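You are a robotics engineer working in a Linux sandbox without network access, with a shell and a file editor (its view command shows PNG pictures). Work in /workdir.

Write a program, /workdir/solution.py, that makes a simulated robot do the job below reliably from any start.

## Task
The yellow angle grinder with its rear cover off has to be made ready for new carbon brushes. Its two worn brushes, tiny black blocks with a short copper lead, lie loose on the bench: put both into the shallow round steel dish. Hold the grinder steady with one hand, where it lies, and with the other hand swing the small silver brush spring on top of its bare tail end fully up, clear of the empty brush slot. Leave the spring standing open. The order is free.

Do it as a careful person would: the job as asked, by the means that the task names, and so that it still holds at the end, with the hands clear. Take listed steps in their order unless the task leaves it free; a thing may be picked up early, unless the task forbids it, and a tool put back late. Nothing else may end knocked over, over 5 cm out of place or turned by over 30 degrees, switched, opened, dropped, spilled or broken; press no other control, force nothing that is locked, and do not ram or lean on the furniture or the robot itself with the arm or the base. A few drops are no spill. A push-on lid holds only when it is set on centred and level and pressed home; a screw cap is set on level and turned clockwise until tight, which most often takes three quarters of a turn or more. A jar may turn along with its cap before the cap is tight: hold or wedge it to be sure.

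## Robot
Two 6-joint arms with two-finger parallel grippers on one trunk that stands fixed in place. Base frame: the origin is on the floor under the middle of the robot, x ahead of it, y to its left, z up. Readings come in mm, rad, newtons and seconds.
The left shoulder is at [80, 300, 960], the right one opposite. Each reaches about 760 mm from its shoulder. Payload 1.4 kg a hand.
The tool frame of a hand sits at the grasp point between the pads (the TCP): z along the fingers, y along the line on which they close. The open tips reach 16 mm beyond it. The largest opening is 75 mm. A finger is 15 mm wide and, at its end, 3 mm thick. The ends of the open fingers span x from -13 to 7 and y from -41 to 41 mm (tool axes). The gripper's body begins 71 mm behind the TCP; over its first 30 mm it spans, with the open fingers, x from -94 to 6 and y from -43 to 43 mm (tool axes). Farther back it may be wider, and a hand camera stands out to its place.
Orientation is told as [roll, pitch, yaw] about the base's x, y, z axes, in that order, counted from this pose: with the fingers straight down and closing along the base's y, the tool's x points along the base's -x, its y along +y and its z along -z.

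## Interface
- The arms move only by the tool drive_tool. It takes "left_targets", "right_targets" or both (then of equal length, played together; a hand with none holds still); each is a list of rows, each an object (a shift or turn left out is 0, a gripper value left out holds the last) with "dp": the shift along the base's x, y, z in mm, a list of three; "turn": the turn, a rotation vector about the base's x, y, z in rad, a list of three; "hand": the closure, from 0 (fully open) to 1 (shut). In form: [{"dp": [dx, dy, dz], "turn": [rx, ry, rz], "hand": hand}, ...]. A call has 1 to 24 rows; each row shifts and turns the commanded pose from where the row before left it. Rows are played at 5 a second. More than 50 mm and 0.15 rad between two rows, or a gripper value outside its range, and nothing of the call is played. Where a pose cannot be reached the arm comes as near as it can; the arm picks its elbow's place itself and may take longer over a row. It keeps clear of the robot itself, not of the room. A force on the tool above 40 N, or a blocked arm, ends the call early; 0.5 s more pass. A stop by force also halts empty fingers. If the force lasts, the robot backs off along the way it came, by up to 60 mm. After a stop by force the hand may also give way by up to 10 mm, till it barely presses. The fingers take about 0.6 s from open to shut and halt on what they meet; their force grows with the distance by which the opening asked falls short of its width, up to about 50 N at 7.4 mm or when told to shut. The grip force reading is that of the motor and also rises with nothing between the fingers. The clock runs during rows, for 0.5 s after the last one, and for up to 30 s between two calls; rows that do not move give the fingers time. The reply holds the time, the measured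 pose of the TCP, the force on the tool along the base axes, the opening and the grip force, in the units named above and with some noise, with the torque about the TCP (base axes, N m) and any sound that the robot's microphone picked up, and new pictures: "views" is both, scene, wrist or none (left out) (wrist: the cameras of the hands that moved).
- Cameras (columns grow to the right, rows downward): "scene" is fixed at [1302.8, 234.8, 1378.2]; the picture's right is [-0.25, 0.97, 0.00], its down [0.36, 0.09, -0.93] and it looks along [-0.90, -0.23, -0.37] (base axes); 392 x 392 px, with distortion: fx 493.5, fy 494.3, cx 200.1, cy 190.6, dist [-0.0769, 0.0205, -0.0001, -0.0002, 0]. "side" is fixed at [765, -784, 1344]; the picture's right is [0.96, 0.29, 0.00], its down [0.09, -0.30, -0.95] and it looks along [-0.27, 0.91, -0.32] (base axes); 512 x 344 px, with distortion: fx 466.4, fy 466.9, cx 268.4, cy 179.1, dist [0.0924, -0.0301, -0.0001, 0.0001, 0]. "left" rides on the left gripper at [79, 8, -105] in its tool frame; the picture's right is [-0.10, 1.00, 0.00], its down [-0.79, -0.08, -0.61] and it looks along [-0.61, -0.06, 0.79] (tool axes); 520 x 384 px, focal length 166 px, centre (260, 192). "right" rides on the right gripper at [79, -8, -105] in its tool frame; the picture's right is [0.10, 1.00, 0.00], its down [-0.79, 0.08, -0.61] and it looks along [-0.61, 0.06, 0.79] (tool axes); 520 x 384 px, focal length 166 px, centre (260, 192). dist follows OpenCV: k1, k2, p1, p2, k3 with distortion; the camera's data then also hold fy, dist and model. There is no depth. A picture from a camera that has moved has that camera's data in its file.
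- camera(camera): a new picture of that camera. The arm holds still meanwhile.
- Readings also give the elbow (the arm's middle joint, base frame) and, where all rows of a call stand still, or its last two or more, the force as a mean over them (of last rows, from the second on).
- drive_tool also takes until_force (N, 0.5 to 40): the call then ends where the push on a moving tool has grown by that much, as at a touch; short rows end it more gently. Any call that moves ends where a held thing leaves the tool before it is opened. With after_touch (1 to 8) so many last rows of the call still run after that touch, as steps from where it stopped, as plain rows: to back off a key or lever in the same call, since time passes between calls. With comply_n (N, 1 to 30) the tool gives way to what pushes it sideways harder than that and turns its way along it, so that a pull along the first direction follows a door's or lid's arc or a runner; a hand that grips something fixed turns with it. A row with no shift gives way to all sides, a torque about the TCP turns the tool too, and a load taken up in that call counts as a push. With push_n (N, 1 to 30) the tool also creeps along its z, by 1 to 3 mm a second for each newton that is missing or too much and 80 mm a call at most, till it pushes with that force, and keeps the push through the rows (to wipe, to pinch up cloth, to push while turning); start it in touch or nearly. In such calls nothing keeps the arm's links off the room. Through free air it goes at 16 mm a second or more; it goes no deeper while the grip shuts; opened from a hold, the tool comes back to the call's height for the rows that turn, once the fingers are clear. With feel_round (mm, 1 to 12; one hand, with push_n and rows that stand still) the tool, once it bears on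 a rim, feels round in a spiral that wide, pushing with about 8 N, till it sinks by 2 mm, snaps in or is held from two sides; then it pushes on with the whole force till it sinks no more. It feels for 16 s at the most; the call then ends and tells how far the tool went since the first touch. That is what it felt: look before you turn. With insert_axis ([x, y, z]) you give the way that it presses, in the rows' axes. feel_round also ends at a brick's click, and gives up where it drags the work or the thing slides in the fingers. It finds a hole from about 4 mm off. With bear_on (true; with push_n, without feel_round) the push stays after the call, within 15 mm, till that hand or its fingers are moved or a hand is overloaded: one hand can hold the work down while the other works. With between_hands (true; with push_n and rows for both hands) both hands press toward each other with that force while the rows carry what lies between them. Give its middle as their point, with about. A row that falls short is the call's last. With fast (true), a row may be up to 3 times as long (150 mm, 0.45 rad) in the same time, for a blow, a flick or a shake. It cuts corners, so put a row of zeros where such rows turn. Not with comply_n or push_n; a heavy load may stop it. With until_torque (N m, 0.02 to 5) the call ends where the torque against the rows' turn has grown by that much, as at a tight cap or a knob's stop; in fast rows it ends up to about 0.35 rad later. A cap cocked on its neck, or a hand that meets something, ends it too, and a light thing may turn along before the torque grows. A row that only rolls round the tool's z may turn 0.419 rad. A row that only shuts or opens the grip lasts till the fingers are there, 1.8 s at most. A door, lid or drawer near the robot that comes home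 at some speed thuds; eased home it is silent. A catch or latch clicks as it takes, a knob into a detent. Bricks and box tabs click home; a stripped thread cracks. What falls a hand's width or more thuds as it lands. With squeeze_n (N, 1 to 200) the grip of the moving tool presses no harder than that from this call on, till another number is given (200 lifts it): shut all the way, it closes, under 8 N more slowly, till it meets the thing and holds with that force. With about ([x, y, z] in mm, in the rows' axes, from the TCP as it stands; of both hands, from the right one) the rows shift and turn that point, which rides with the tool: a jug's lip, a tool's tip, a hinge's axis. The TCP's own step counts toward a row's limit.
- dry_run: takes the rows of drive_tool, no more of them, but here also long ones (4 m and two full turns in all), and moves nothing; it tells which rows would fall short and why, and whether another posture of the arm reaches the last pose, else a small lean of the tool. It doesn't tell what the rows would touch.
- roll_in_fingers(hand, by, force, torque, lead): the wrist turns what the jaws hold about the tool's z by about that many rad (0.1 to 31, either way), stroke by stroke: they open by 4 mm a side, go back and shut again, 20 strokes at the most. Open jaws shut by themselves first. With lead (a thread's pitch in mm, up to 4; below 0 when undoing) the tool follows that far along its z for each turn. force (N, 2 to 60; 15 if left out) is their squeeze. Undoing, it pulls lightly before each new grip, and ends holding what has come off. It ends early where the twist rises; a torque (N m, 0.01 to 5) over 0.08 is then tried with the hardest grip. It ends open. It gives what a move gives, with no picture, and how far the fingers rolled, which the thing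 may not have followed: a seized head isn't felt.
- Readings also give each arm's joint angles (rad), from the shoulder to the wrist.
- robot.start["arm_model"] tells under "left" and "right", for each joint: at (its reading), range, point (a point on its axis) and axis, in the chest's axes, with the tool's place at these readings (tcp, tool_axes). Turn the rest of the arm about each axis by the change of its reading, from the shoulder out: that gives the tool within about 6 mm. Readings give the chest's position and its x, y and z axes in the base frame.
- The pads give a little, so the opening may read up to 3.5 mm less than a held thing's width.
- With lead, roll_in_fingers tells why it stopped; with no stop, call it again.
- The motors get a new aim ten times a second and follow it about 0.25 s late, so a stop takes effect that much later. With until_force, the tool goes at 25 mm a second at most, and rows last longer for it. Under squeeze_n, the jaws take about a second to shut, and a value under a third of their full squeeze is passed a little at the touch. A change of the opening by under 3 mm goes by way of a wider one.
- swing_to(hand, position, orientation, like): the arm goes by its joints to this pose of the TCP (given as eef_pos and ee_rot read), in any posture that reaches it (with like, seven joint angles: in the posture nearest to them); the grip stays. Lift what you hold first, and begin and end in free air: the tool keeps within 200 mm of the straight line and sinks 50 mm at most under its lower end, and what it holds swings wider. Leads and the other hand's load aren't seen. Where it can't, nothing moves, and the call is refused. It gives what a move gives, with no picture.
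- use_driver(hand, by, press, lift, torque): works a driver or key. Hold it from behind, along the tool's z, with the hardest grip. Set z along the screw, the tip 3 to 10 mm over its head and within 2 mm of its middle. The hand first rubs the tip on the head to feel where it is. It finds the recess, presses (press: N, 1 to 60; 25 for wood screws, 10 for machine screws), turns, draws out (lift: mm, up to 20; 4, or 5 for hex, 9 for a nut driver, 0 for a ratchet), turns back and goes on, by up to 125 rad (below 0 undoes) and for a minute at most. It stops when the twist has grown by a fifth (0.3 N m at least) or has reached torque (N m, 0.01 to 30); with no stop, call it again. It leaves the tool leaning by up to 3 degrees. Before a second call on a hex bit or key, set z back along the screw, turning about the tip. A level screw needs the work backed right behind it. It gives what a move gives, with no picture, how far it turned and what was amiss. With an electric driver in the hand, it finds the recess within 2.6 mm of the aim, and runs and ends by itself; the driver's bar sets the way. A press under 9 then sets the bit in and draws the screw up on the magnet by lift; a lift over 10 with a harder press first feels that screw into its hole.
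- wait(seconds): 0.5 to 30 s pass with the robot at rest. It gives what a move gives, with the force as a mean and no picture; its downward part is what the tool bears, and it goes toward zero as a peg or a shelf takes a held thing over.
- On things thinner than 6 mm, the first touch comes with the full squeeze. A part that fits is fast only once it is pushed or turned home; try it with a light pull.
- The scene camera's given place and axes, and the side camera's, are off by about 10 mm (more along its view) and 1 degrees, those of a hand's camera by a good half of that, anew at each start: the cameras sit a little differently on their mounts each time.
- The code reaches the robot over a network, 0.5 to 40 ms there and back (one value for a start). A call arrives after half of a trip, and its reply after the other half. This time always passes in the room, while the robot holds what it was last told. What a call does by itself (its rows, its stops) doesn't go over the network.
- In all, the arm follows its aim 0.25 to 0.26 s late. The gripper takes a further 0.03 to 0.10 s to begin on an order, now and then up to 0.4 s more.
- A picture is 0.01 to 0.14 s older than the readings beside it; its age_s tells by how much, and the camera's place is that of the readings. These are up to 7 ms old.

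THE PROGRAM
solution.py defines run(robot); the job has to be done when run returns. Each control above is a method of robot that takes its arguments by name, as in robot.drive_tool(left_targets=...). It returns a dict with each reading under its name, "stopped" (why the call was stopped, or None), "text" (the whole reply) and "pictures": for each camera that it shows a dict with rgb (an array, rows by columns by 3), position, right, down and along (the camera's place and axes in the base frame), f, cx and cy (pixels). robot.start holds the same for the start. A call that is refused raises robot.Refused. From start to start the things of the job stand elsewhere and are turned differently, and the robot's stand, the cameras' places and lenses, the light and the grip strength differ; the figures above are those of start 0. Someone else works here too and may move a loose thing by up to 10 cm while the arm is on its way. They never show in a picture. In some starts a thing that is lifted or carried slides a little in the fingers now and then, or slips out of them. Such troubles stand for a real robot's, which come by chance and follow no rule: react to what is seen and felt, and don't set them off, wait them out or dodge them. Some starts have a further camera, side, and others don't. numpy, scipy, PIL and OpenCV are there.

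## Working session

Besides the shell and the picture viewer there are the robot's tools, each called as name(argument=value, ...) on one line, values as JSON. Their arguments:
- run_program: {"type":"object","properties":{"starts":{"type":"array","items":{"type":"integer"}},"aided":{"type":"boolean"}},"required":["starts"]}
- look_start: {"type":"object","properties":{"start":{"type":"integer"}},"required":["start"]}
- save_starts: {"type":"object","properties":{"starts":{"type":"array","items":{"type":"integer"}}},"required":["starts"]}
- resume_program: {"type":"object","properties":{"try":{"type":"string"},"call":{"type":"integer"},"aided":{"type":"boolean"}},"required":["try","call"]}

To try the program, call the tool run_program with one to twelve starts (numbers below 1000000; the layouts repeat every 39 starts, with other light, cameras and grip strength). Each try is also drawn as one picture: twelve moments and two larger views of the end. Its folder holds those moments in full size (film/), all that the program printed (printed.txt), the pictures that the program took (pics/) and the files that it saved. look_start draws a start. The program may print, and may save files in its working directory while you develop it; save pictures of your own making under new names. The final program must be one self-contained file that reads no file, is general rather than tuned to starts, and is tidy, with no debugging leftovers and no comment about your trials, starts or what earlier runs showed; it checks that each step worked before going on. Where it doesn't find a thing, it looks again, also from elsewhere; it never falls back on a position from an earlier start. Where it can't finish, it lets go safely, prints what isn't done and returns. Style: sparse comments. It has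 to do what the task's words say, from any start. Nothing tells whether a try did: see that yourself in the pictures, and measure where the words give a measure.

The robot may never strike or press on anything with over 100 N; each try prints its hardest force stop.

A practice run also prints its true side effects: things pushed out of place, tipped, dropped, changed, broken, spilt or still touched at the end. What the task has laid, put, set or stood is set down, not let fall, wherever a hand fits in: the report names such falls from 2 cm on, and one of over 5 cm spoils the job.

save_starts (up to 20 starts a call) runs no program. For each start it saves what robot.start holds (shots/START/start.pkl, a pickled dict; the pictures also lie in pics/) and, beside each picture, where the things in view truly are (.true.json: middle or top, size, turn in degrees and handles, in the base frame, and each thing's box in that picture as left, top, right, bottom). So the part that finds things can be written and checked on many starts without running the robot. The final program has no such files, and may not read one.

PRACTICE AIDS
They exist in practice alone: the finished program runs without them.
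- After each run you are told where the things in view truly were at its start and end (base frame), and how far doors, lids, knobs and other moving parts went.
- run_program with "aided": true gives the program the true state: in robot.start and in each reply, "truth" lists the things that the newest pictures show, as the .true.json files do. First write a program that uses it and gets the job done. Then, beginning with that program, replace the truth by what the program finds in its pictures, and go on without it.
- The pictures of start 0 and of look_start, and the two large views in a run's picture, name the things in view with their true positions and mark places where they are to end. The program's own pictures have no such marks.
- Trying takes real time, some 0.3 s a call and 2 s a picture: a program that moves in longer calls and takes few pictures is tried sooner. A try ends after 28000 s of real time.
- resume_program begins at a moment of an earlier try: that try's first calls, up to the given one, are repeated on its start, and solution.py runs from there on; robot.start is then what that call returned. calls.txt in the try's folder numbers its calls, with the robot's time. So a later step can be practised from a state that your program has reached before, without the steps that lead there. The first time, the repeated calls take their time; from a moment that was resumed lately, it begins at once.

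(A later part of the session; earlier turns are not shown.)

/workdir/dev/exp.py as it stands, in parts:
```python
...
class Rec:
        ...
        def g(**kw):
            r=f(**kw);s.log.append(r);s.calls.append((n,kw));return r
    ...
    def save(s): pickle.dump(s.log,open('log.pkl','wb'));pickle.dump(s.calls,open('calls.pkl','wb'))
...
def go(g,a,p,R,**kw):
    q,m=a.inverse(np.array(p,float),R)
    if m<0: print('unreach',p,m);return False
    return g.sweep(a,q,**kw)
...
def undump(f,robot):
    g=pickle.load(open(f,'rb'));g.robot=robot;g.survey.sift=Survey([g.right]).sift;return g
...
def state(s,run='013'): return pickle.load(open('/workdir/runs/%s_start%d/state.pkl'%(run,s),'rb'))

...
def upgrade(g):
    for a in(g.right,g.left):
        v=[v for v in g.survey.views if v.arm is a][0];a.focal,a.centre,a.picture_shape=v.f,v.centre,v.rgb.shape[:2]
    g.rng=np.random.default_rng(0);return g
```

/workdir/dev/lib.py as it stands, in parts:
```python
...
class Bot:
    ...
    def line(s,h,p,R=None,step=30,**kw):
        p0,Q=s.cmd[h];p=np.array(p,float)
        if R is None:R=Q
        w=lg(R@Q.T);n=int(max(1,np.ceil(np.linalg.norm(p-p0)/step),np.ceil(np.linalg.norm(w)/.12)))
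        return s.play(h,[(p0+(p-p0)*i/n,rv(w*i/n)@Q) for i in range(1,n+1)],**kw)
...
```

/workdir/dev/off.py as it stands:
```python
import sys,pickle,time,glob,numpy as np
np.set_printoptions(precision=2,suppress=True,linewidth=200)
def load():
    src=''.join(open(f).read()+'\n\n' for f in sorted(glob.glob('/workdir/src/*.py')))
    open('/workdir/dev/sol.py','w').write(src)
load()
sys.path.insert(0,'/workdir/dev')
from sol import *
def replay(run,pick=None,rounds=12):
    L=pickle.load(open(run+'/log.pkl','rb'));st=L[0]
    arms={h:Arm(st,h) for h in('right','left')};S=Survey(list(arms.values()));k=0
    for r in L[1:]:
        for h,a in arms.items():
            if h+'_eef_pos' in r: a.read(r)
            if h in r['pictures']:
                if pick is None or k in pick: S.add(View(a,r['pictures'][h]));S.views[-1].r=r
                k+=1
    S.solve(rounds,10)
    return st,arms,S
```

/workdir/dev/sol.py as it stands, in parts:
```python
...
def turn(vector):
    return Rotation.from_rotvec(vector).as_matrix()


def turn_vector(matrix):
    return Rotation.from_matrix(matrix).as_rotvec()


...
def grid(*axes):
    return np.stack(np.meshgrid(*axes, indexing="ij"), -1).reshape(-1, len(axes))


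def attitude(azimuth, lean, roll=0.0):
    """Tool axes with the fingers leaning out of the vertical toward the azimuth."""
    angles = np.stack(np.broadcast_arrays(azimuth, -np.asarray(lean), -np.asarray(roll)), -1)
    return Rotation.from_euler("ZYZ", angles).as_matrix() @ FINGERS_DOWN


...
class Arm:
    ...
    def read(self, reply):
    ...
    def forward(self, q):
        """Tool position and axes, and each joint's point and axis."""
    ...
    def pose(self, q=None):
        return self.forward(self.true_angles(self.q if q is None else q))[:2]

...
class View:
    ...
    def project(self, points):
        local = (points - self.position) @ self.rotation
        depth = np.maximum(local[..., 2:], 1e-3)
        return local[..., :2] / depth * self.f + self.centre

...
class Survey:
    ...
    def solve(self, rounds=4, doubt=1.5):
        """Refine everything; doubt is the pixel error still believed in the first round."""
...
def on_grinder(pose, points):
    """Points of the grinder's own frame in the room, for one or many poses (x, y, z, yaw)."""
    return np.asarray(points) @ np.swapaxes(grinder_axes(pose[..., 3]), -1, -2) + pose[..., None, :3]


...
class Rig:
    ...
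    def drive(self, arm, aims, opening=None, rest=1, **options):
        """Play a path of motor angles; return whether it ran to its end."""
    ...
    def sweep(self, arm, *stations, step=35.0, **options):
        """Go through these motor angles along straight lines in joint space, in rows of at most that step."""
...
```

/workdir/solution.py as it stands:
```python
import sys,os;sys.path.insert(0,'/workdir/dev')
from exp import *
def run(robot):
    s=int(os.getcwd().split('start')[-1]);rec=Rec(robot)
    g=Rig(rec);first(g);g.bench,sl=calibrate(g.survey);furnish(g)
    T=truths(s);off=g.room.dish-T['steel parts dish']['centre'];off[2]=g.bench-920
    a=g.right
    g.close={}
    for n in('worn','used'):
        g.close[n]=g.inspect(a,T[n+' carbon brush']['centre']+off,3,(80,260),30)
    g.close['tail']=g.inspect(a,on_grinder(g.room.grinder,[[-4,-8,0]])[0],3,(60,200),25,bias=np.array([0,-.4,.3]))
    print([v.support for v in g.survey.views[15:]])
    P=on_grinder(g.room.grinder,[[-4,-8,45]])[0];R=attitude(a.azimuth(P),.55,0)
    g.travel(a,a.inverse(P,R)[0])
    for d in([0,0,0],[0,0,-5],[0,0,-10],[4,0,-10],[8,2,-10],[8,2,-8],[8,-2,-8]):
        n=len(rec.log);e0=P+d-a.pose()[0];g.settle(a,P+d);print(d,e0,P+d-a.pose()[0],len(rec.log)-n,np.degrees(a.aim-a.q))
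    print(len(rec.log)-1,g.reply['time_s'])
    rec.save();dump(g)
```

run_program(starts=[1,10,13,6], aided=true)

```text
start 1: the program ran to its end; ended at 202 s after 101 calls; force stops 0; side effects: grinder is still touched; picture: runs/014_start1/film.png
truly, at the start (base frame, mm): worn carbon brush middle [660.0, -75.0, 927.0], turned 63.0 degrees; steel parts dish middle [665.0, 30.0, 941.0], turned -90.0 degrees; used carbon brush middle [650.0, -126.0, 927.0], turned -90.0 degrees; angle grinder middle [531.0, 132.0, 959.0], turned 0.0 degrees; solder spool middle [509.0, 392.0, 938.0], turned -90.0 degrees; rear cover middle [530.0, -291.0, 950.0], turned 1.0 degrees; worn grinding disc middle [530.0, 248.0, 938.0], turned -90.0 degrees; disc guard middle [540.0, 219.0, 940.0], turned to -0.0 degrees (shut -40.0, open 40.0); spindle lock button middle [520.0, 207.0, 1002.0], slid to -0.0 (shut 0.0, open 4.0); cross-head screwdriver middle [519.0, -113.0, 928.0], turned -66.0 degrees; tape lock slider middle [599.0, 384.0, 937.0], slid to 0.0 (shut 0.0, open 6.0); grinder switch middle [565.0, 121.0, 963.0], slid to -0.0 (shut 0.0, open 12.0); grinder cord middle [629.0, -381.0, 929.0]; tape measure middle [635.0, 381.0, 937.0], turned -87.0 degrees; side handle middle [464.0, 610.0, 941.0], turned 172.0 degrees; soldering gun middle [587.0, 607.0, 936.0], turned -103.0 degrees
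truly, at the end (base frame, mm): worn carbon brush middle [660.0, -75.0, 927.0], turned 63.0 degrees; steel parts dish middle [665.0, 30.0, 941.0], turned -90.0 degrees; used carbon brush middle [650.0, -126.0, 927.0], turned -90.0 degrees; angle grinder middle [531.0, 132.0, 959.0], turned 1.0 degrees; upper brush spring middle [533.0, 59.0, 973.0], turned to 0.0 degrees (shut 0.0, open 80.0); grinder switch middle [565.0, 121.0, 963.0], slid to 0.0 (shut 0.0, open 12.0); solder offcut middle [576.0, -61.0, 921.0], turned -90.0 degrees; spindle lock button middle [520.0, 207.0, 1002.0], slid to -0.0 (shut 0.0, open 4.0); guard clamp lever middle [509.0, 271.0, 955.0], turned to -0.0 degrees (shut 0.0, open 70.0); disc guard middle [540.0, 219.0, 940.0], turned to 0.0 degrees (shut -40.0, open 40.0); worn grinding disc middle [530.0, 248.0, 938.0], turned -90.0 degrees; solder spool middle [509.0, 392.0, 938.0], turned -90.0 degrees; cross-head screwdriver middle [519.0, -113.0, 928.0], turned -66.0 degrees; tape lock slider middle [599.0, 384.0, 937.0], slid to 0.0 (shut 0.0, open 6.0); brush box flap middle [750.0, 175.0, 936.0], turned to -0.0 degrees (shut 0.0, open 130.0); carbon brush box middle [750.0, 175.0, 928.0], turned -76.0 degrees
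truly, parts that move: disc guard turns from -40 (shut) to 40 (open) degrees: -0 at the start, -0 to -0 on the way, 0 at the end; spindle lock button slides from 0 (shut) to 4 (open) mm: -0 at the start, -0 to -0 on the way, -0 at the end; tape lock slider slides from 0 (shut) to 6 (open) mm: 0 at the start, 0 to 0 on the way, 0 at the end; grinder switch slides from 0 (shut) to 12 (open) mm: -0 at the start, -0 to -0 on the way, 0 at the end; guard clamp lever turns from 0 (shut) to 70 (open) degrees: -0 at the start, -0 to -0 on the way, -0 at the end; tape hook slides from 0 (shut) to 48 (open) mm: -0 at the start, -0 to -0 on the way, -0 at the end; brush box flap turns from 0 (shut) to 130 (open) degrees: -0 at the start, -0 to -0 on the way, -0 at the end; spare switch rocker turns from -10 (shut) to 10 (open) degrees: -10 at the start, -10 to -10 on the way, -10 at the end
dish [668.    36.   960.76] 0.7482640040460038 grinder [541.29  72.76 976.54   0.04] 0.5410057369753604
[171, 147, 128, 100, 81, 81, 0, 144, 105]
[0, 0, 0] [33.44 28.6  22.65] [-0.04 -0.68  8.63] 5 [ 0.04 -0.61 -1.05  0.18  0.38 -0.06]
[0, 0, -5] [-0.04 -0.68  3.63] [1.83 1.1  9.86] 5 [ 0.04 -0.24 -1.83  0.34  0.21 -0.08]
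[0, 0, -10] [1.83 1.1  4.86] [ 0.22  0.29 10.79] 5 [ 0.04 -1.48  1.89 -1.43  0.17 -0.03]
[4, 0, -10] [ 4.22  0.29 10.79] [-0.3  -0.29 19.33] 5 [-0.03 -0.06 -1.99  0.75 -0.14 -0.16]
[8, 2, -10] [ 3.7   1.71 19.33] [-1.1  -0.76  2.24] 5 [-0.01  0.02  1.11 -0.39  0.18 -0.06]
[8, 2, -8] [-1.1  -0.76  4.24] [  2.59   0.94 -16.87] 5 [ 0.09  1.21 -0.71  0.36  0.07 -0.01]
[8, -2, -8] [  2.59  -3.06 -16.87] [-0.89 -0.62 13.31] 5 [ 0.01  1.71 -2.85  1.84 -0.09 -0.02]
101 202.3

start 10: the program ran to its end; ended at 160 s after 95 calls; force stops 0; side effects: none; picture: runs/014_start10/film.png
truly, at the start (base frame, mm): worn carbon brush middle [546.0, -50.0, 927.0], turned -85.0 degrees; steel parts dish middle [534.0, 73.0, 941.0], turned 91.0 degrees; used carbon brush middle [500.0, -76.0, 927.0], turned -90.0 degrees; angle grinder middle [381.0, 182.0, 959.0], turned 0.0 degrees; spindle lock button middle [370.0, 257.0, 1002.0], slid to -0.0 (shut 0.0, open 4.0); guard clamp lever middle [359.0, 321.0, 955.0], turned to -0.0 degrees (shut 0.0, open 70.0); worn grinding disc middle [380.0, 298.0, 938.0], turned -90.0 degrees; disc guard middle [390.0, 269.0, 940.0], turned to -0.0 degrees (shut -40.0, open 40.0); solder spool middle [359.0, 442.0, 938.0], turned -90.0 degrees; grinder switch middle [415.0, 171.0, 963.0], slid to -0.0 (shut 0.0, open 12.0); tape measure middle [485.0, 431.0, 937.0], turned -87.0 degrees; blue lead middle [540.0, 316.0, 921.0], turned -76.0 degrees; spare switch middle [545.0, 390.0, 927.0], turned -80.0 degrees; rear cover middle [380.0, -241.0, 950.0], turned 1.0 degrees; steel rod middle [503.0, -457.0, 923.0], turned -96.0 degrees; grinder cord middle [479.0, -331.0, 929.0]
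truly, at the end (base frame, mm): worn carbon brush middle [546.0, -50.0, 927.0], turned -85.0 degrees; steel parts dish middle [534.0, 73.0, 941.0], turned 91.0 degrees; used carbon brush middle [500.0, -76.0, 927.0], turned -90.0 degrees; angle grinder middle [381.0, 182.0, 959.0], turned 0.0 degrees; upper brush spring middle [383.0, 109.0, 973.0], turned to 0.0 degrees (shut 0.0, open 80.0); grinder switch middle [415.0, 171.0, 963.0], slid to -0.0 (shut 0.0, open 12.0); spindle lock button middle [370.0, 257.0, 1002.0], slid to -0.0 (shut 0.0, open 4.0); guard clamp lever middle [359.0, 321.0, 955.0], turned to -0.0 degrees (shut 0.0, open 70.0); disc guard middle [390.0, 269.0, 940.0], turned to -0.0 degrees (shut -40.0, open 40.0); worn grinding disc middle [380.0, 298.0, 938.0], turned -90.0 degrees; blue lead middle [540.0, 316.0, 921.0], turned -76.0 degrees; tape lock slider middle [449.0, 434.0, 937.0], slid to 0.0 (shut 0.0, open 6.0); tape measure middle [485.0, 431.0, 937.0], turned -87.0 degrees; spare switch middle [545.0, 390.0, 927.0], turned -80.0 degrees; tape hook middle [453.0, 448.0, 937.0], slid to -0.0 (shut 0.0, open 48.0); cross-head screwdriver middle [369.0, -63.0, 928.0], turned -66.0 degrees
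truly, parts that move: spindle lock button slides from 0 (shut) to 4 (open) mm: -0 at the start, -0 to -0 on the way, -0 at the end; guard clamp lever turns from 0 (shut) to 70 (open) degrees: -0 at the start, -0 to -0 on the way, -0 at the end; disc guard turns from -40 (shut) to 40 (open) degrees: -0 at the start, -0 to -0 on the way, -0 at the end; grinder switch slides from 0 (shut) to 12 (open) mm: -0 at the start, -0 to -0 on the way, -0 at the end; brush box flap turns from 0 (shut) to 130 (open) degrees: -0 at the start, -0 to -0 on the way, -0 at the end; upper brush spring turns from 0 (shut) to 80 (open) degrees: 0 at the start, 0 to 0 on the way, 0 at the end; tape lock slider slides from 0 (shut) to 6 (open) mm: 0 at the start, 0 to 0 on the way, 0 at the end; tape hook slides from 0 (shut) to 48 (open) mm: -0 at the start, -0 to -0 on the way, -0 at the end
dish [522.    84.   962.09] 0.844298236287637 grinder [374.62 125.99 974.51   0.04] 0.4502479269741618
[60, 65, 76, 71, 65, 63, 64, 68, 5]
[0, 0, 0] [ 3.31 -1.06 -4.53] [ 1.18 -0.21 -0.24] 5 [ 0.01  0.14  0.23 -0.41  0.58  0.33]
[0, 0, -5] [ 1.18 -0.21 -5.24] [ 0.59 -0.66 -0.53] 5 [0.01 0.1  0.23 0.15 0.5  0.22]
[0, 0, -10] [ 0.59 -0.66 -5.53] [ 0.46 -0.75 -1.54] 5 [ 0.03  0.12  0.44 -0.33  0.48  0.23]
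[4, 0, -10] [ 4.46 -0.75 -1.54] [ 0.28 -0.09  0.6 ] 4 [ 0.08  0.13  0.01 -0.15  0.37  0.13]
[8, 2, -10] [4.28 1.91 0.6 ] [ 0.12 -1.12 -4.13] 5 [ 0.09 -0.11  0.91 -0.52  0.46  0.1 ]
[8, 2, -8] [ 0.12 -1.12 -2.13] [-0.28 -1.53 -1.92] 5 [ 0.09 -0.42  0.28  0.07  0.44  0.07]
[8, -2, -8] [-0.28 -5.53 -1.92] [ 0.16 -0.78 -2.75] 5 [ 0.12 -0.42  0.62 -0.39  0.41  0.07]
95 159.6

start 13: the program ran to its end; ended at 194 s after 100 calls; force stops 0; side effects: none; picture: runs/014_start13/film.png
truly, at the start (base frame, mm): worn carbon brush middle [709.0, -41.0, 927.0], turned 149.0 degrees; steel parts dish middle [715.0, 80.0, 941.0], turned -90.0 degrees; used carbon brush middle [700.0, -76.0, 927.0], turned -90.0 degrees; angle grinder middle [581.0, 182.0, 959.0], turned 0.0 degrees; worn grinding disc middle [580.0, 298.0, 938.0], turned -90.0 degrees; disc guard middle [590.0, 269.0, 940.0], turned to -0.0 degrees (shut -40.0, open 40.0); rear cover middle [580.0, -241.0, 950.0], turned 1.0 degrees; spindle lock button middle [570.0, 257.0, 1002.0], slid to -0.0 (shut 0.0, open 4.0); solder spool middle [559.0, 442.0, 938.0], turned -90.0 degrees; grinder switch middle [615.0, 171.0, 963.0], slid to -0.0 (shut 0.0, open 12.0); cross-head screwdriver middle [569.0, -63.0, 928.0], turned -66.0 degrees; grinder cord middle [679.0, -331.0, 929.0]; tape lock slider middle [649.0, 434.0, 937.0], slid to 0.0 (shut 0.0, open 6.0); tape hook middle [653.0, 448.0, 937.0], slid to -0.0 (shut 0.0, open 48.0); tape measure middle [685.0, 431.0, 937.0], turned -87.0 degrees; blue lead middle [740.0, 316.0, 921.0], turned -76.0 degrees
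truly, at the end (base frame, mm): worn carbon brush middle [709.0, -41.0, 927.0], turned 149.0 degrees; steel parts dish middle [715.0, 80.0, 941.0], turned -90.0 degrees; used carbon brush middle [700.0, -76.0, 927.0], turned -90.0 degrees; angle grinder middle [581.0, 182.0, 959.0], turned 0.0 degrees; upper brush spring middle [583.0, 109.0, 973.0], turned to 0.0 degrees (shut 0.0, open 80.0); grinder switch middle [615.0, 171.0, 963.0], slid to -0.0 (shut 0.0, open 12.0); spindle lock button middle [570.0, 257.0, 1002.0], slid to -0.0 (shut 0.0, open 4.0); disc guard middle [590.0, 269.0, 940.0], turned to -0.0 degrees (shut -40.0, open 40.0); guard clamp lever middle [559.0, 321.0, 955.0], turned to -0.0 degrees (shut 0.0, open 70.0); worn grinding disc middle [580.0, 298.0, 938.0], turned -90.0 degrees; cross-head screwdriver middle [569.0, -63.0, 928.0], turned -66.0 degrees; solder spool middle [559.0, 442.0, 938.0], turned -90.0 degrees; brush box flap middle [800.0, 225.0, 936.0], turned to -0.0 degrees (shut 0.0, open 130.0); carbon brush box middle [800.0, 225.0, 928.0], turned -76.0 degrees; blue lead middle [740.0, 316.0, 921.0], turned -76.0 degrees; pin spanner middle [869.0, 57.0, 924.0], turned -84.0 degrees
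truly, parts that move: disc guard turns from -40 (shut) to 40 (open) degrees: -0 at the start, -0 to -0 on the way, -0 at the end; spindle lock button slides from 0 (shut) to 4 (open) mm: -0 at the start, -0 to -0 on the way, -0 at the end; grinder switch slides from 0 (shut) to 12 (open) mm: -0 at the start, -0 to -0 on the way, -0 at the end; tape lock slider slides from 0 (shut) to 6 (open) mm: 0 at the start, 0 to 0 on the way, 0 at the end; tape hook slides from 0 (shut) to 48 (open) mm: -0 at the start, -0 to -0 on the way, -0 at the end; guard clamp lever turns from 0 (shut) to 70 (open) degrees: -0 at the start, -0 to -0 on the way, -0 at the end; brush box flap turns from 0 (shut) to 130 (open) degrees: -0 at the start, -0 to -0 on the way, -0 at the end; upper brush spring turns from 0 (shut) to 80 (open) degrees: 0 at the start, 0 to 0 on the way, 0 at the end
dish [714.    80.   963.46] 0.5847768899799046 grinder [590.81 119.84 978.63   0.04] 0.44276661367890335
[192, 153, 218, 184, 122, 164, 17, 117, 112]
[0, 0, 0] [77.27 63.13 45.03] [ 0.16  0.06 13.36] 6 [ 0.14  1.28 -2.39  1.16  0.22 -0.04]
[0, 0, -5] [0.16 0.06 8.36] [0.26 0.14 8.14] 5 [ 0.14  0.47 -1.69  0.8   0.21 -0.08]
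[0, 0, -10] [0.26 0.14 3.14] [ 0.25 -0.36 14.74] 5 [ 0.14  1.08 -3.3   1.87  0.37 -0.06]
[4, 0, -10] [ 4.25 -0.36 14.74] [0.48 0.5  5.84] 5 [ 0.08 -0.56 -0.23 -0.    0.07 -0.19]
[8, 2, -10] [4.48 2.5  5.84] [1.85 0.68 3.07] 5 [ 0.06  1.74 -5.18  2.56  0.4  -0.14]
[8, 2, -8] [1.85 0.68 5.07] [ 0.9  -0.08  5.33] 5 [ 0.07 -1.22  0.67 -0.6   0.32 -0.16]
[8, -2, -8] [ 0.9  -4.08  5.33] [ 1.56  0.87 -5.06] 5 [ 0.05  0.22 -2.04  0.88  0.28 -0.05]
100 194.2

start 6: the program ran to its end; ended at 188 s after 94 calls; force stops 0; side effects: none; picture: runs/014_start6/film.png
truly, at the start (base frame, mm): worn carbon brush middle [657.0, -236.0, 927.0], turned -79.0 degrees; steel parts dish middle [674.0, -2.0, 941.0], turned -94.0 degrees; used carbon brush middle [650.0, -176.0, 927.0], turned -90.0 degrees; angle grinder middle [531.0, 82.0, 959.0], turned 0.0 degrees; solder spool middle [509.0, 342.0, 938.0], turned -90.0 degrees; guard clamp lever middle [509.0, 221.0, 955.0], turned to -0.0 degrees (shut 0.0, open 70.0); rear cover middle [530.0, -341.0, 950.0], turned 1.0 degrees; worn grinding disc middle [530.0, 198.0, 938.0], turned -90.0 degrees; cross-head screwdriver middle [519.0, -163.0, 928.0], turned -66.0 degrees; disc guard middle [540.0, 169.0, 940.0], turned to -0.0 degrees (shut -40.0, open 40.0); spindle lock button middle [520.0, 157.0, 1002.0], slid to -0.0 (shut 0.0, open 4.0); cover screw middle [519.0, -508.0, 923.0], turned -140.0 degrees; side handle middle [464.0, 560.0, 941.0], turned 172.0 degrees; soldering gun middle [587.0, 557.0, 936.0], turned -103.0 degrees; tape measure middle [635.0, 331.0, 937.0], turned -87.0 degrees; grinder cord middle [629.0, -431.0, 929.0]
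truly, at the end (base frame, mm): worn carbon brush middle [657.0, -236.0, 927.0], turned -79.0 degrees; steel parts dish middle [674.0, -2.0, 941.0], turned -94.0 degrees; used carbon brush middle [650.0, -176.0, 927.0], turned -90.0 degrees; angle grinder middle [531.0, 82.0, 959.0], turned 1.0 degrees; upper brush spring middle [533.0, 9.0, 973.0], turned to 0.0 degrees (shut 0.0, open 80.0); grinder switch middle [565.0, 71.0, 963.0], slid to -0.0 (shut 0.0, open 12.0); solder offcut middle [576.0, -111.0, 921.0], turned -90.0 degrees; spindle lock button middle [520.0, 157.0, 1002.0], slid to -0.0 (shut 0.0, open 4.0); solder spool middle [509.0, 342.0, 938.0], turned -90.0 degrees; guard clamp lever middle [509.0, 221.0, 955.0], turned to -0.0 degrees (shut 0.0, open 70.0); disc guard middle [540.0, 169.0, 940.0], turned to 0.0 degrees (shut -40.0, open 40.0); worn grinding disc middle [530.0, 198.0, 938.0], turned -90.0 degrees; cross-head screwdriver middle [519.0, -162.0, 928.0], turned -67.0 degrees; tape lock slider middle [599.0, 334.0, 937.0], slid to 0.0 (shut 0.0, open 6.0); tape measure middle [635.0, 331.0, 937.0], turned -87.0 degrees; brush box flap middle [750.0, 125.0, 936.0], turned to -0.0 degrees (shut 0.0, open 130.0)
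truly, parts that move: guard clamp lever turns from 0 (shut) to 70 (open) degrees: -0 at the start, -0 to -0 on the way, -0 at the end; disc guard turns from -40 (shut) to 40 (open) degrees: -0 at the start, -0 to -0 on the way, 0 at the end; spindle lock button slides from 0 (shut) to 4 (open) mm: -0 at the start, -0 to -0 on the way, -0 at the end; grinder switch slides from 0 (shut) to 12 (open) mm: -0 at the start, -0 to -0 on the way, -0 at the end; tape lock slider slides from 0 (shut) to 6 (open) mm: 0 at the start, 0 to 0 on the way, 0 at the end; tape hook slides from 0 (shut) to 48 (open) mm: -0 at the start, -0 to -0 on the way, -0 at the end; spare switch rocker turns from -10 (shut) to 10 (open) degrees: -10 at the start, -10 to -10 on the way, -10 at the end; brush box flap turns from 0 (shut) to 130 (open) degrees: -0 at the start, -0 to -0 on the way, -0 at the end
dish [666.   -10.   959.99] 0.6654301845621138 grinder [532.51  12.75 973.79  -0.  ] 0.5434404983509186
[98, 101, 97, 63, 53, 57, 39, 34, 63]
[0, 0, 0] [7.03 8.78 4.22] [  6.15   3.76 -47.05] 5 [  0.     9.12 -16.12   9.11   0.24  -0.04]
[0, 0, -5] [  6.15   3.76 -52.05] [0.57 0.34 1.14] 6 [ 0.03 -0.54 -0.2  -0.35  0.2  -0.02]
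[0, 0, -10] [ 0.57  0.34 -3.86] [  3.74   1.8  -15.09] 5 [ 0.03  0.76 -3.44  1.34  0.36 -0.03]
[4, 0, -10] [  7.74   1.8  -15.09] [ 0.15 -0.59 -1.27] 5 [ 0.03 -1.13  0.51 -0.32  0.4  -0.1 ]
[8, 2, -10] [ 4.15  1.41 -1.27] [ 0.79 -0.17  1.  ] 5 [ 0.04 -0.12 -0.29 -0.22  0.39 -0.1 ]
[8, 2, -8] [ 0.79 -0.17  3.  ] [ 0.23 -0.54  0.48] 1 [ 0.04  0.28 -1.03  0.69  0.4  -0.1 ]
[8, -2, -8] [ 0.23 -4.54  0.48] [  4.01   2.53 -18.23] 5 [-0.04  1.11 -4.22  1.75 -0.01 -0.1 ]
94 188.2
```

```bash
cd /workdir/dev; cat > t30.py <<'E'
from exp import *
def trace(run,name='right',first=0):
    L=pickle.load(open('../runs/%s/log.pkl'%run,'rb'));C=pickle.load(open('../runs/%s/calls.pkl'%run,'rb'))
    a=Arm(L[0],name);P,R=a.forward(a.q)[:2];qa=a.q.copy();out=[]
    for k,(r,c) in enumerate(zip(L,C)):
        if not c or name+'_targets' not in c[1]: continue
        for row in c[1][name+'_targets']:
            P=P+row.get('dp',0);R=turn(row.get('turn',[0,0,0]))@R
        q0,qa0=a.q.copy(),qa;a.read(r);qa=a.q.copy()
        for _ in range(6):
            p,Q,pts,ax=a.forward(qa);J=np.vstack([np.cross(ax,p-pts).T,ax.T]);qa=qa+np.linalg.solve(J,np.r_[P-p,turn_vector(R@Q.T)])
        if k>=first: print(k,len(c[1][name+'_targets']),'cmd',np.degrees(qa-qa0)[:5],'got',np.degrees(a.q-q0)[:5],'lag',np.degrees(qa-a.q)[:5],'dP',(P-a.position).round(1),r['stopped'] or '')
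        if r['stopped'] or 'out of reach' in r['text']: P,R=a.forward(a.q)[:2]
if __name__=='__main__': trace(sys.argv[1],first=int(sys.argv[2]))
E
python t30.py 014_start10 58
```

```text
58 7 cmd [ 0.    6.88  0.   -0.   -0.  ] got [ 0.16  5.37  1.04 -0.61  0.02] lag [ 0.13  0.59 -0.17  0.37  0.09] dP [-0.8  0.6 -5.1] 
60 19 cmd [ -0.86  15.87 -50.98  40.05  37.17] got [ -0.74  15.87 -50.84  40.09  36.78] lag [ 0.    0.59 -0.31  0.34  0.48] dP [ 1.1 -0.3 -3.8] 
61 5 cmd [ 0.    4.58  0.   -0.    0.  ] got [ 0.04  4.75 -0.55  0.66  0.04] lag [-0.04  0.42  0.25 -0.32  0.44] dP [ 1.7  0.1 -4.5] 
62 4 cmd [ 0.   -0.    0.92 -0.81  0.88] got [-0.03  0.28  0.59 -0.67  0.75] lag [-0.    0.13  0.58 -0.46  0.57] dP [ 1.5 -0.4 -3.7] 
63 4 cmd [-0.    0.   -0.75  0.8   0.03] got [ 0.03 -0.   -0.18  0.37  0.02] lag [-0.04  0.14  0.01 -0.04  0.58] dP [ 1.6 -0.9 -1.2] 
64 3 cmd [ 0.    0.    0.22 -0.41  0.01] got [-0.04 -0.01  0.02 -0.04 -0.  ] lag [ 0.    0.14  0.21 -0.41  0.59] dP [ 1.9  0.1 -1.8] 
65 3 cmd [ 0.    0.    0.01 -0.01 -0.  ] got [0. 0. 0. 0. 0.] lag [ 0.    0.14  0.22 -0.41  0.58] dP [ 1.9  0.1 -1.8] 
66 3 cmd [-0. -0.  0. -0. -0.] got [-0.01  0.01 -0.01 -0.01 -0.  ] lag [ 0.01  0.14  0.23 -0.41  0.58] dP [ 1.8  0.1 -1.8] 
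67 4 cmd [-0.   -0.    1.05 -0.66 -0.01] got [-0.02  0.03  0.99 -0.93  0.03] lag [ 0.02  0.11  0.29 -0.14  0.54] dP [ 0.9 -0.8 -2.3] 
68 3 cmd [ 0.   -0.   -0.05  0.41 -0.02] got [ 0.05  0.01 -0.    0.09  0.03] lag [-0.02  0.1   0.23  0.18  0.49] dP [ 0.4 -1.8 -2.4] 
69 3 cmd [ 0.    0.   -0.02 -0.   -0.01] got [-0.01 -0.02  0.02  0.   -0.01] lag [-0.01  0.12  0.19  0.18  0.49] dP [ 0.4 -1.7 -2.3] 
70 3 cmd [0.   0.   0.04 0.   0.01] got [-0.01  0.01 -0.01  0.01  0.  ] lag [0.   0.11 0.24 0.17 0.5 ] dP [ 0.3 -1.7 -2.5] 
71 3 cmd [-0.   -0.   -0.02  0.   -0.  ] got [-0.    0.01 -0.01  0.02 -0.  ] lag [0.01 0.1  0.23 0.15 0.5 ] dP [ 0.3 -1.6 -2.4] 
72 4 cmd [ 0.    0.    1.05 -1.06 -0.  ] got [-0.02 -0.05  0.88 -0.64 -0.  ] lag [ 0.03  0.15  0.4  -0.27  0.5 ] dP [ 0.9 -0.4 -3.1] 
73 3 cmd [-0.   -0.    0.09 -0.08 -0.02] got [0.01 0.   0.01 0.01 0.  ] lag [ 0.02  0.15  0.48 -0.36  0.48] dP [ 1.  -0.3 -3.4] 
74 3 cmd [ 0. -0. -0.  0.  0.] got [-0.01  0.01 -0.02  0.01 -0.  ] lag [ 0.03  0.13  0.49 -0.37  0.48] dP [ 0.9 -0.3 -3.4] 
75 3 cmd [ 0.    0.   -0.02  0.02 -0.  ] got [-0.    0.01  0.01 -0.   -0.  ] lag [ 0.03  0.13  0.46 -0.35  0.48] dP [ 0.9 -0.3 -3.1] 
76 3 cmd [-0.   -0.   -0.01  0.01 -0.  ] got [-0.    0.01  0.01 -0.   -0.  ] lag [ 0.03  0.12  0.44 -0.33  0.48] dP [ 0.9 -0.4 -3. ] 
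77 4 cmd [ 0.   -0.    0.18 -0.72  1.1 ] got [ 0.01  0.01  0.13 -0.61  1.18] lag [ 0.02  0.1   0.49 -0.44  0.4 ] dP [ 1.  -0.1 -3. ] 
78 3 cmd [ 0.    0.   -0.01 -0.    0.04] got [-0.04 -0.03  0.08 -0.1   0.  ] lag [ 0.06  0.14  0.4  -0.34  0.44] dP [ 0.8 -0.  -2.9] 
79 3 cmd [-0.    0.    0.06 -0.05 -0.09] got [-0.    0.01  0.01 -0.   -0.  ] lag [ 0.06  0.13  0.45 -0.39  0.35] dP [ 0.6  0.2 -3.1] 
80 3 cmd [ 0.   -0.   -0.01  0.01 -0.  ] got [-0.03  0.01  0.43 -0.22 -0.03] lag [ 0.08  0.13  0.01 -0.15  0.37] dP [ 0.6  0.4 -0.9] 
81 4 cmd [ 0.   -0.    0.32 -1.23  0.61] got [-0.    0.03 -0.13 -0.89  0.53] lag [ 0.09  0.1   0.47 -0.5   0.45] dP [ 0.8  0.4 -2.7] 
82 3 cmd [-0.   -0.   -0.04  0.02 -0.01] got [-0.01  0.03 -0.06  0.04 -0.02] lag [ 0.1   0.07  0.49 -0.52  0.46] dP [ 0.8  0.4 -2.5] 
83 3 cmd [-0.    0.   -0.06  0.05 -0.03] got [ 0.05  0.08 -0.34  0.05  0.  ] lag [ 0.04 -0.01  0.76 -0.51  0.43] dP [ 0.6 -0.5 -3.4] 
84 3 cmd [-0.    0.   -0.15  0.12  0.  ] got [-0.05  0.11 -0.51  0.29 -0.02] lag [ 0.09 -0.12  1.12 -0.69  0.46] dP [ 0.1 -0.5 -4.3] 
85 3 cmd [ 0.   -0.   -0.22  0.17  0.01] got [ 0.   -0.01 -0.01  0.    0.  ] lag [ 0.09 -0.11  0.91 -0.52  0.46] dP [ 0.1 -0.6 -3.4] 
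86 3 cmd [-0.   -0.   -0.41  0.37 -0.  ] got [ 0.05  0.05 -0.4   0.45  0.02] lag [ 0.04 -0.16  0.9  -0.6   0.44] dP [ 0.5 -0.5 -2.8] 
87 3 cmd [ 0.    0.   -0.09 -0.03 -0.01] got [-0.    0.19 -0.76  0.44 -0.02] lag [ 0.05 -0.36  1.58 -1.07  0.46] dP [ 0.5 -0.6 -4.2] 
88 3 cmd [-0.   -0.   -0.38  0.3  -0.  ] got [-0.07  0.13  0.49 -0.62  0.03] lag [ 0.11 -0.49  0.71 -0.15  0.43] dP [-0.9 -1.4  0.5] 
89 3 cmd [ 0.    0.   -0.26  0.59 -0.03] got [ 0.02  0.   -0.35  0.84 -0.09] lag [ 0.09 -0.49  0.8  -0.4   0.49] dP [-0.2 -1.1  0.4] 
90 3 cmd [ 0.   -0.   -0.   -0.39 -0.01] got [ 0.   -0.07  0.52 -0.86  0.04] lag [ 0.09 -0.42  0.28  0.07  0.44] dP [-0.6 -1.4  2. ] 
91 4 cmd [-0.    0.   -0.    1.25  0.83] got [-0.02 -0.01  0.22  0.71  0.83] lag [ 0.11 -0.41  0.05  0.62  0.44] dP [-1.7 -2.5  2.3] 
92 3 cmd [-0.   -0.   -0.32 -0.03  0.01] got [ 0.05  0.03 -0.4   0.6  -0.  ] lag [ 0.06 -0.43  0.13 -0.01  0.45] dP [-0.  -1.   3.1] 
93 3 cmd [ 0.    0.    0.19 -0.36 -0.01] got [-0.01  0.05 -0.41  0.09  0.02] lag [ 0.07 -0.48  0.73 -0.46  0.42] dP [ 0.1 -0.7  0.8] 
94 3 cmd [ 0.   -0.   -0.1   0.08  0.  ] got [ 0.01 -0.04  0.03 -0.01 -0.  ] lag [ 0.06 -0.44  0.61 -0.38  0.42] dP [ 0.1 -0.8  1. ] 
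95 3 cmd [ 0.    0.    0.08 -0.06  0.  ] got [-0.05 -0.02  0.07 -0.05  0.02] lag [ 0.12 -0.42  0.62 -0.39  0.41] dP [-0.2 -0.4  0.8] 
```

```bash
cd /workdir/dev; sed -n 1,40p ../runs/012_start1/solution.py; ls ../runs/012_start1; python t30.py 012_start1 0 | tail -62 | cut -c1-150
```

```text
import sys;sys.path.insert(0,'/workdir/dev')
from exp import *
def run(robot):
    rec=Rec(robot);g=undump('/workdir/runs/010_start1/state.pkl',rec);a=g.right
    T=np.array([6,0,15.5])
    def down(xy,R,z0,z1,n):
        for z in np.r_[z0+40,np.linspace(z0,z1,n)]:
            ok=go(g,a,np.r_[xy,z]-R@T,R)
            p,r=a.pose();print(ok,round(z,1),p+r@T,p+r@a.lens()[0],a.force,g.reply['stopped'])
            if not ok or (p+r@T)[2]-z>14: break
        v=g.look(a);g.survey.solve(2);print('view',v.support,np.degrees(v.play),v.position,v.tool_position+v.tool_rotation@T)
        go(g,a,np.r_[xy,z0+40]-R@T,R)
    g.drive(a,[],opening=0,rest=4)
    go(g,a,[680,-110,1060],attitude(.3,1.15))
    down([728,-93],attitude(.3,1.15),975,912,17)
    down([610,-80],attitude(.38,.6),935,903,9)
    rec.save()
calls.pkl
calls.txt
film
film.png
log.pkl
pics
printed.txt
solution.py
1 4 cmd [ 0. -0.  0. -0.  0.] got [-0.03 -0.3   0.78 -0.4   0.19] lag [ 0.03  0.3  -0.78  0.4  -0.19] dP [0.3 1.  1.2] 
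2 8 cmd [  4.    10.99   5.68 -53.53   3.12] got [  4.    10.29   4.67 -52.53   3.4 ] lag [ 0.04  1.    0.23 -0.6  -0.46] dP [  2.1   2.9 -10.6] 
3 3 cmd [  0.25  14.74 -19.25   4.46   0.21] got [  0.22  14.49 -18.84   4.05   0.23] lag [ 0.07  1.26 -0.18 -0.19 -0.47] dP [  1.4   3.2 -12.5] 
4 3 cmd [  0.    -2.97  14.78 -11.82   0.  ] got [  0.04  -1.97  16.01 -11.95   0.06] lag [ 0.02  0.26 -1.41 -0.06 -0.53] dP [2.7 3.1 8.3] 
5 2 cmd [ 0.   -0.05  1.   -0.94  0.  ] got [-0.   -0.05  0.26 -0.79 -0.03] lag [ 0.03  0.25 -0.67 -0.21 -0.5 ] dP [1.4 2.7 3.1] 
6 2 cmd [-0.   -0.03  0.95 -0.92  0.  ] got [-0.   -0.07  0.7  -0.75  0.  ] lag [ 0.02  0.29 -0.43 -0.39 -0.5 ] dP [1.4 2.7 1.3] 
7 2 cmd [-0.  -0.   0.9 -0.9  0. ] got [ 0.01 -0.03  0.82 -0.81  0.  ] lag [ 0.01  0.32 -0.35 -0.48 -0.5 ] dP [1.4 2.6 0.8] 
8 2 cmd [ 0.01  0.02  0.86 -0.88 -0.  ] got [ 0.03 -0.06  0.48 -0.86  0.03] lag [-0.02  0.39  0.03 -0.5  -0.53] dP [ 0.6  2.1 -3.1] 
9 2 cmd [ 0.    0.04  0.82 -0.86  0.  ] got [-0.   -0.09  1.37 -0.99  0.02] lag [-0.01  0.52 -0.52 -0.36 -0.55] dP [ 1.6  2.5 -0.7] 
10 2 cmd [-0.    0.06  0.78 -0.84  0.  ] got [ 0.01 -0.03  0.8  -0.86 -0.  ] lag [-0.02  0.61 -0.54 -0.35 -0.55] dP [ 1.7  2.4 -1.6] 
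11 2 cmd [ 0.    0.08  0.75 -0.83  0.  ] got [ 0.01 -0.03  0.67 -0.77  0.  ] lag [-0.03  0.72 -0.46 -0.41 -0.55] dP [ 1.7  2.3 -3.4] 
12 2 cmd [ 0.    0.1   0.72 -0.81  0.  ] got [ 0.02 -0.06  0.7  -0.79  0.  ] lag [-0.05  0.88 -0.44 -0.43 -0.55] dP [ 1.7  2.  -5.2] 
13 2 cmd [ 0.    0.11  0.68 -0.8   0.  ] got [-0.02 -0.02  0.07 -0.08 -0.  ] lag [-0.03  1.01  0.17 -1.15 -0.55] dP [ 1.6  2.2 -9. ] 
14 2 cmd [-0.02  0.13  0.65 -0.79  0.  ] got [ 0.01 -0.19  0.43 -0.42  0.07] lag [-0.07  1.33  0.39 -1.51 -0.62] dP [  1.8   2.1 -13.3] 
15 2 cmd [ 0.01  0.15  0.63 -0.77 -0.  ] got [ 0.02 -0.16  0.39 -0.39  0.02] lag [-0.07  1.64  0.64 -1.89 -0.64] dP [  2.    2.1 -17.4] 
17 4 cmd [  0.01   2.35 -23.52  21.16   0.03] got [  0.02   2.83 -21.21  18.43  -0.02] lag [-0.08  1.17 -1.67  0.83 -0.6 ] dP [ 1.2  1.6 -3.5] 
```

```bash
cd /workdir; cat > solution.py <<'E'
import sys,os;sys.path.insert(0,'/workdir/dev')
from exp import *
def run(robot):
    rec=Rec(robot);g=upgrade(undump('/workdir/runs/013_start1/state.pkl',rec));a=g.right
    go(g,a,[560,-100,1100],attitude(.4,.8));go(g,a,[560,-100,1000],attitude(.4,.7),step=14,rest=4)
    print(a.q)
    for j in(1,2,3,0,4):
        q0=a.aim.copy();rows=[]
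        for d in np.r_[np.arange(.15,1.6,.15),np.arange(1.35,-1.6,-.15),np.arange(-1.35,.1,.15)]:
            g.drive(a,[q0+np.radians(d)*np.eye(6)[j]],rest=1);rows.append(np.r_[d,np.degrees(a.q-q0)])
        np.save('j%d.npy'%j,rows)
    rows=[]
    g.sweep(a,a.aim+np.radians([0,-3,3,0,0,0]),rest=0)
    for k in range(12):
        rows.append(np.degrees(a.aim-a.q));r=rec.wait(seconds=.5);a.read(r)
    print(np.array(rows))
E
```

```text
(no output)
```

resume_program(try="013_start1", call=36)

```text
start 1: the program ran to its end; ended at 263 s after 215 calls; force stops 0; side effects: none; picture: runs/015_start1/film.png
truly, at the start (base frame, mm): worn carbon brush middle [660.0, -75.0, 927.0], turned 63.0 degrees; steel parts dish middle [665.0, 30.0, 941.0], turned -90.0 degrees; used carbon brush middle [650.0, -126.0, 927.0], turned -90.0 degrees; angle grinder middle [531.0, 132.0, 959.0], turned 0.0 degrees; solder spool middle [509.0, 392.0, 938.0], turned -90.0 degrees; rear cover middle [530.0, -291.0, 950.0], turned 1.0 degrees; worn grinding disc middle [530.0, 248.0, 938.0], turned -90.0 degrees; disc guard middle [540.0, 219.0, 940.0], turned to -0.0 degrees (shut -40.0, open 40.0); spindle lock button middle [520.0, 207.0, 1002.0], slid to -0.0 (shut 0.0, open 4.0); cross-head screwdriver middle [519.0, -113.0, 928.0], turned -66.0 degrees; tape lock slider middle [599.0, 384.0, 937.0], slid to 0.0 (shut 0.0, open 6.0); grinder switch middle [565.0, 121.0, 963.0], slid to -0.0 (shut 0.0, open 12.0); grinder cord middle [629.0, -381.0, 929.0]; tape measure middle [635.0, 381.0, 937.0], turned -87.0 degrees; side handle middle [464.0, 610.0, 941.0], turned 172.0 degrees; soldering gun middle [587.0, 607.0, 936.0], turned -103.0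 degrees
truly, at the end (base frame, mm): worn carbon brush middle [660.0, -75.0, 927.0], turned 63.0 degrees; steel parts dish middle [665.0, 30.0, 941.0], turned -90.0 degrees; used carbon brush middle [650.0, -126.0, 927.0], turned -90.0 degrees; angle grinder middle [531.0, 132.0, 959.0], turned 0.0 degrees; cross-head screwdriver middle [519.0, -113.0, 928.0], turned -66.0 degrees; spindle lock button middle [520.0, 207.0, 1002.0], slid to -0.0 (shut 0.0, open 4.0); rear cover middle [530.0, -291.0, 950.0], turned 1.0 degrees; worn grinding disc middle [530.0, 248.0, 938.0], turned -90.0 degrees; solder spool middle [509.0, 392.0, 938.0], turned -90.0 degrees; grinder plug middle [740.0, -159.0, 933.0], turned -70.0 degrees; disc guard middle [540.0, 219.0, 940.0], turned to -0.0 degrees (shut -40.0, open 40.0); grinder switch middle [565.0, 121.0, 963.0], slid to -0.0 (shut 0.0, open 12.0); tape lock slider middle [599.0, 384.0, 937.0], slid to 0.0 (shut 0.0, open 6.0); combination pliers handle middle [753.0, -266.0, 929.0], turned to 0.0 degrees (shut 0.0, open 32.0); tape measure middle [635.0, 381.0, 937.0], turned -87.0 degrees; combination pliers middle [768.0, -293.0, 929.0], turned 178.0 degrees
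truly, parts that move: disc guard turns from -40 (shut) to 40 (open) degrees: -0 at the start, -0 to -0 on the way, -0 at the end; spindle lock button slides from 0 (shut) to 4 (open) mm: -0 at the start, -0 to -0 on the way, -0 at the end; tape lock slider slides from 0 (shut) to 6 (open) mm: 0 at the start, 0 to 0 on the way, 0 at the end; grinder switch slides from 0 (shut) to 12 (open) mm: -0 at the start, -0 to -0 on the way, -0 at the end; brush box flap turns from 0 (shut) to 130 (open) degrees: -0 at the start, -0 to -0 on the way, -0 at the end; combination pliers handle turns from 0 (shut) to 32 (open) degrees: 0 at the start, 0 to 0 on the way, 0 at the end
[ 0.36  0.61  1.07  0.81  1.52 -0.06]
[[-0.04 -1.22  0.55  0.29 -0.13 -0.11]
 [-0.06 -1.04  0.35  0.31 -0.13 -0.12]
 [-0.07 -1.03  0.34  0.3  -0.13 -0.12]
 [-0.07 -1.03  0.34  0.3  -0.13 -0.12]
 [-0.07 -1.03  0.34  0.3  -0.13 -0.12]
 [-0.07 -1.02  0.33  0.29 -0.13 -0.12]
 [-0.07 -1.03  0.35  0.27 -0.13 -0.12]
 [-0.08 -1.03  0.35  0.27 -0.14 -0.12]
 [-0.08 -1.02  0.34  0.26 -0.14 -0.12]
 [-0.08 -1.    0.31  0.27 -0.14 -0.12]
 [-0.08 -0.98  0.29  0.29 -0.14 -0.12]
 [-0.07 -0.97  0.27  0.28 -0.14 -0.12]]
```

```bash
cd /workdir/dev; cat > t31.py <<'E'
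import numpy as np,cv2
ims=[]
for j in(1,2,3,0,4):
    r=np.load('../runs/015_start1/j%d.npy'%j);im=np.full((480,480,3),255,np.uint8)
    f=lambda x,y:(int(240+x*140),int(240-y*140))
    for t in np.arange(-1.5,1.6,.5): cv2.line(im,f(t,-2),f(t,2),(225,225,225));cv2.line(im,f(-2,t),f(2,t),(225,225,225))
    cv2.line(im,f(-2,-2),f(2,2),(180,180,180))
    for k,c in zip(range(5),[(0,150,0),(0,0,255),(255,0,0),(0,160,220),(200,0,200)]):
        P=np.array([f(x[0],x[1+k]) for x in r]);cv2.polylines(im,[P],False,c,2 if k==j else 1)
        if k==j:[cv2.circle(im,tuple(p),3,c,-1) for p in P]
    cv2.putText(im,'j%d'%j,(5,20),0,.7,(0,0,0),2);ims.append(im)
ims.append(ims[0]*0)
cv2.imwrite('m1.png',np.vstack([np.hstack(ims[:3]),np.hstack(ims[3:])]))
E
python t31.py
```

```text
(no output)
```

View /workdir/dev/m1.png

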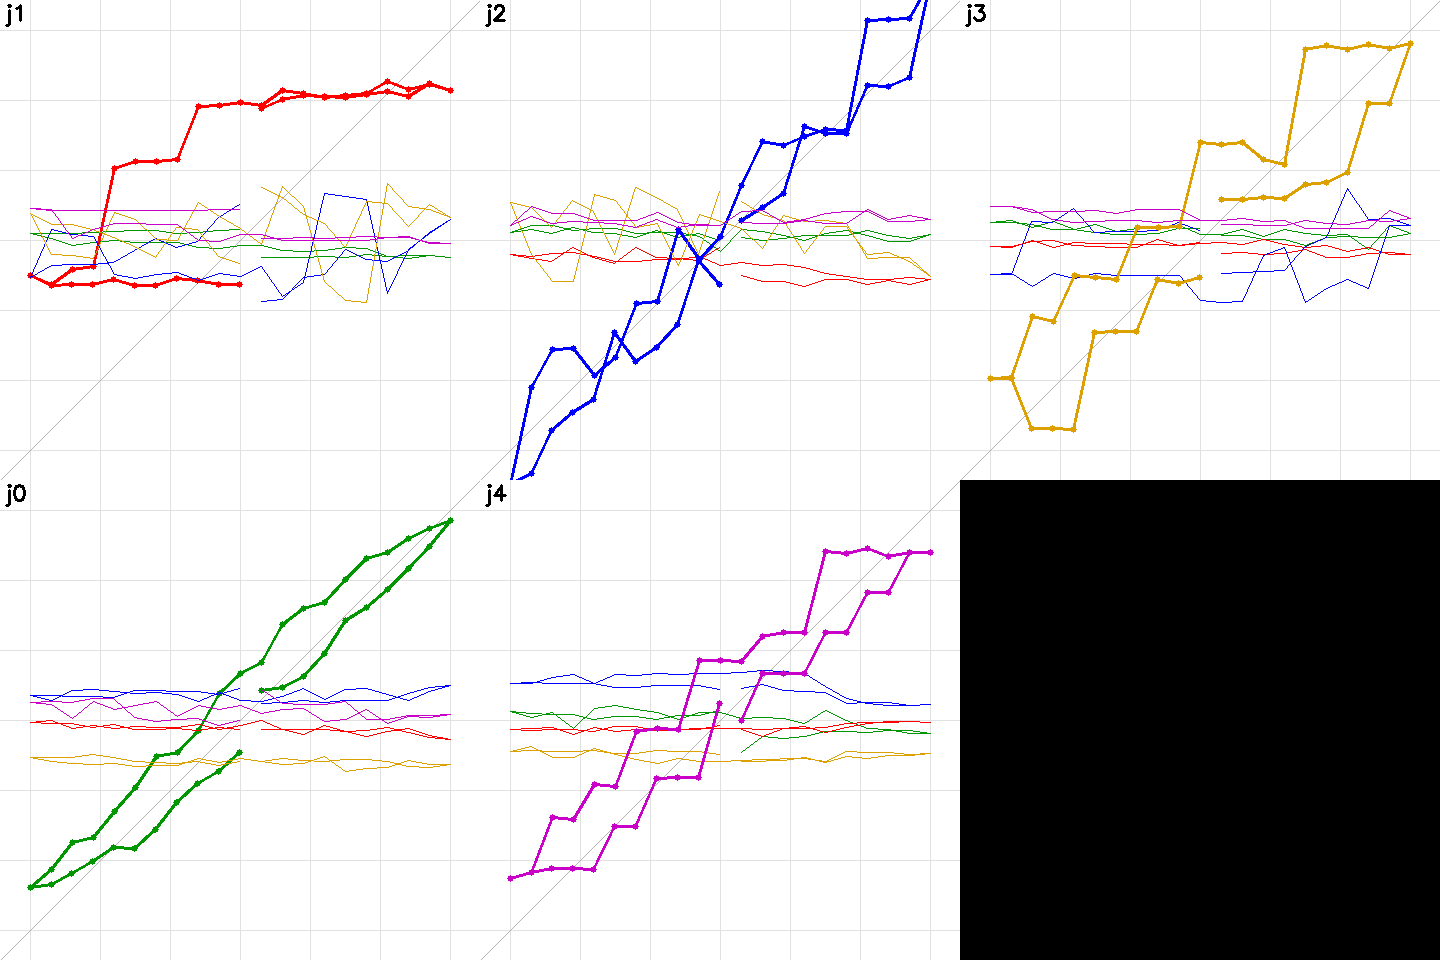

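```bash
cd /workdir/dev; cat > t32.py <<'E'
from exp import *
rows=[]
for s in(1,10,13,6):
    g=state(s,'014');pose=g.room.grinder.copy();pose[2]=g.bench+53
    xy=grid(np.arange(14,-46,-.17),np.arange(-35,25,.17));n=len(np.arange(14,-46,-.17))
    P=on_grinder(pose,np.c_[xy[:,1],xy[:,0],np.full(len(xy),-3.5)]).reshape(n,-1,3)
    ims=[]
    for v in g.close['tail']:
        im=cv2.remap(v.rgb,v.project(P).astype(np.float32),None,cv2.INTER_CUBIC)[:,:,::-1].copy();cv2.putText(im,str((v.position-pose[:3]).round()),(3,14),0,.5,(255,255,0),1);ims.append(im)
    ims.append(np.mean(ims,0).astype(np.uint8));rows.append(np.hstack(ims))
cv2.imwrite('m1.png',np.vstack(rows))
E
python t32.py
```

```text
(no output)
```

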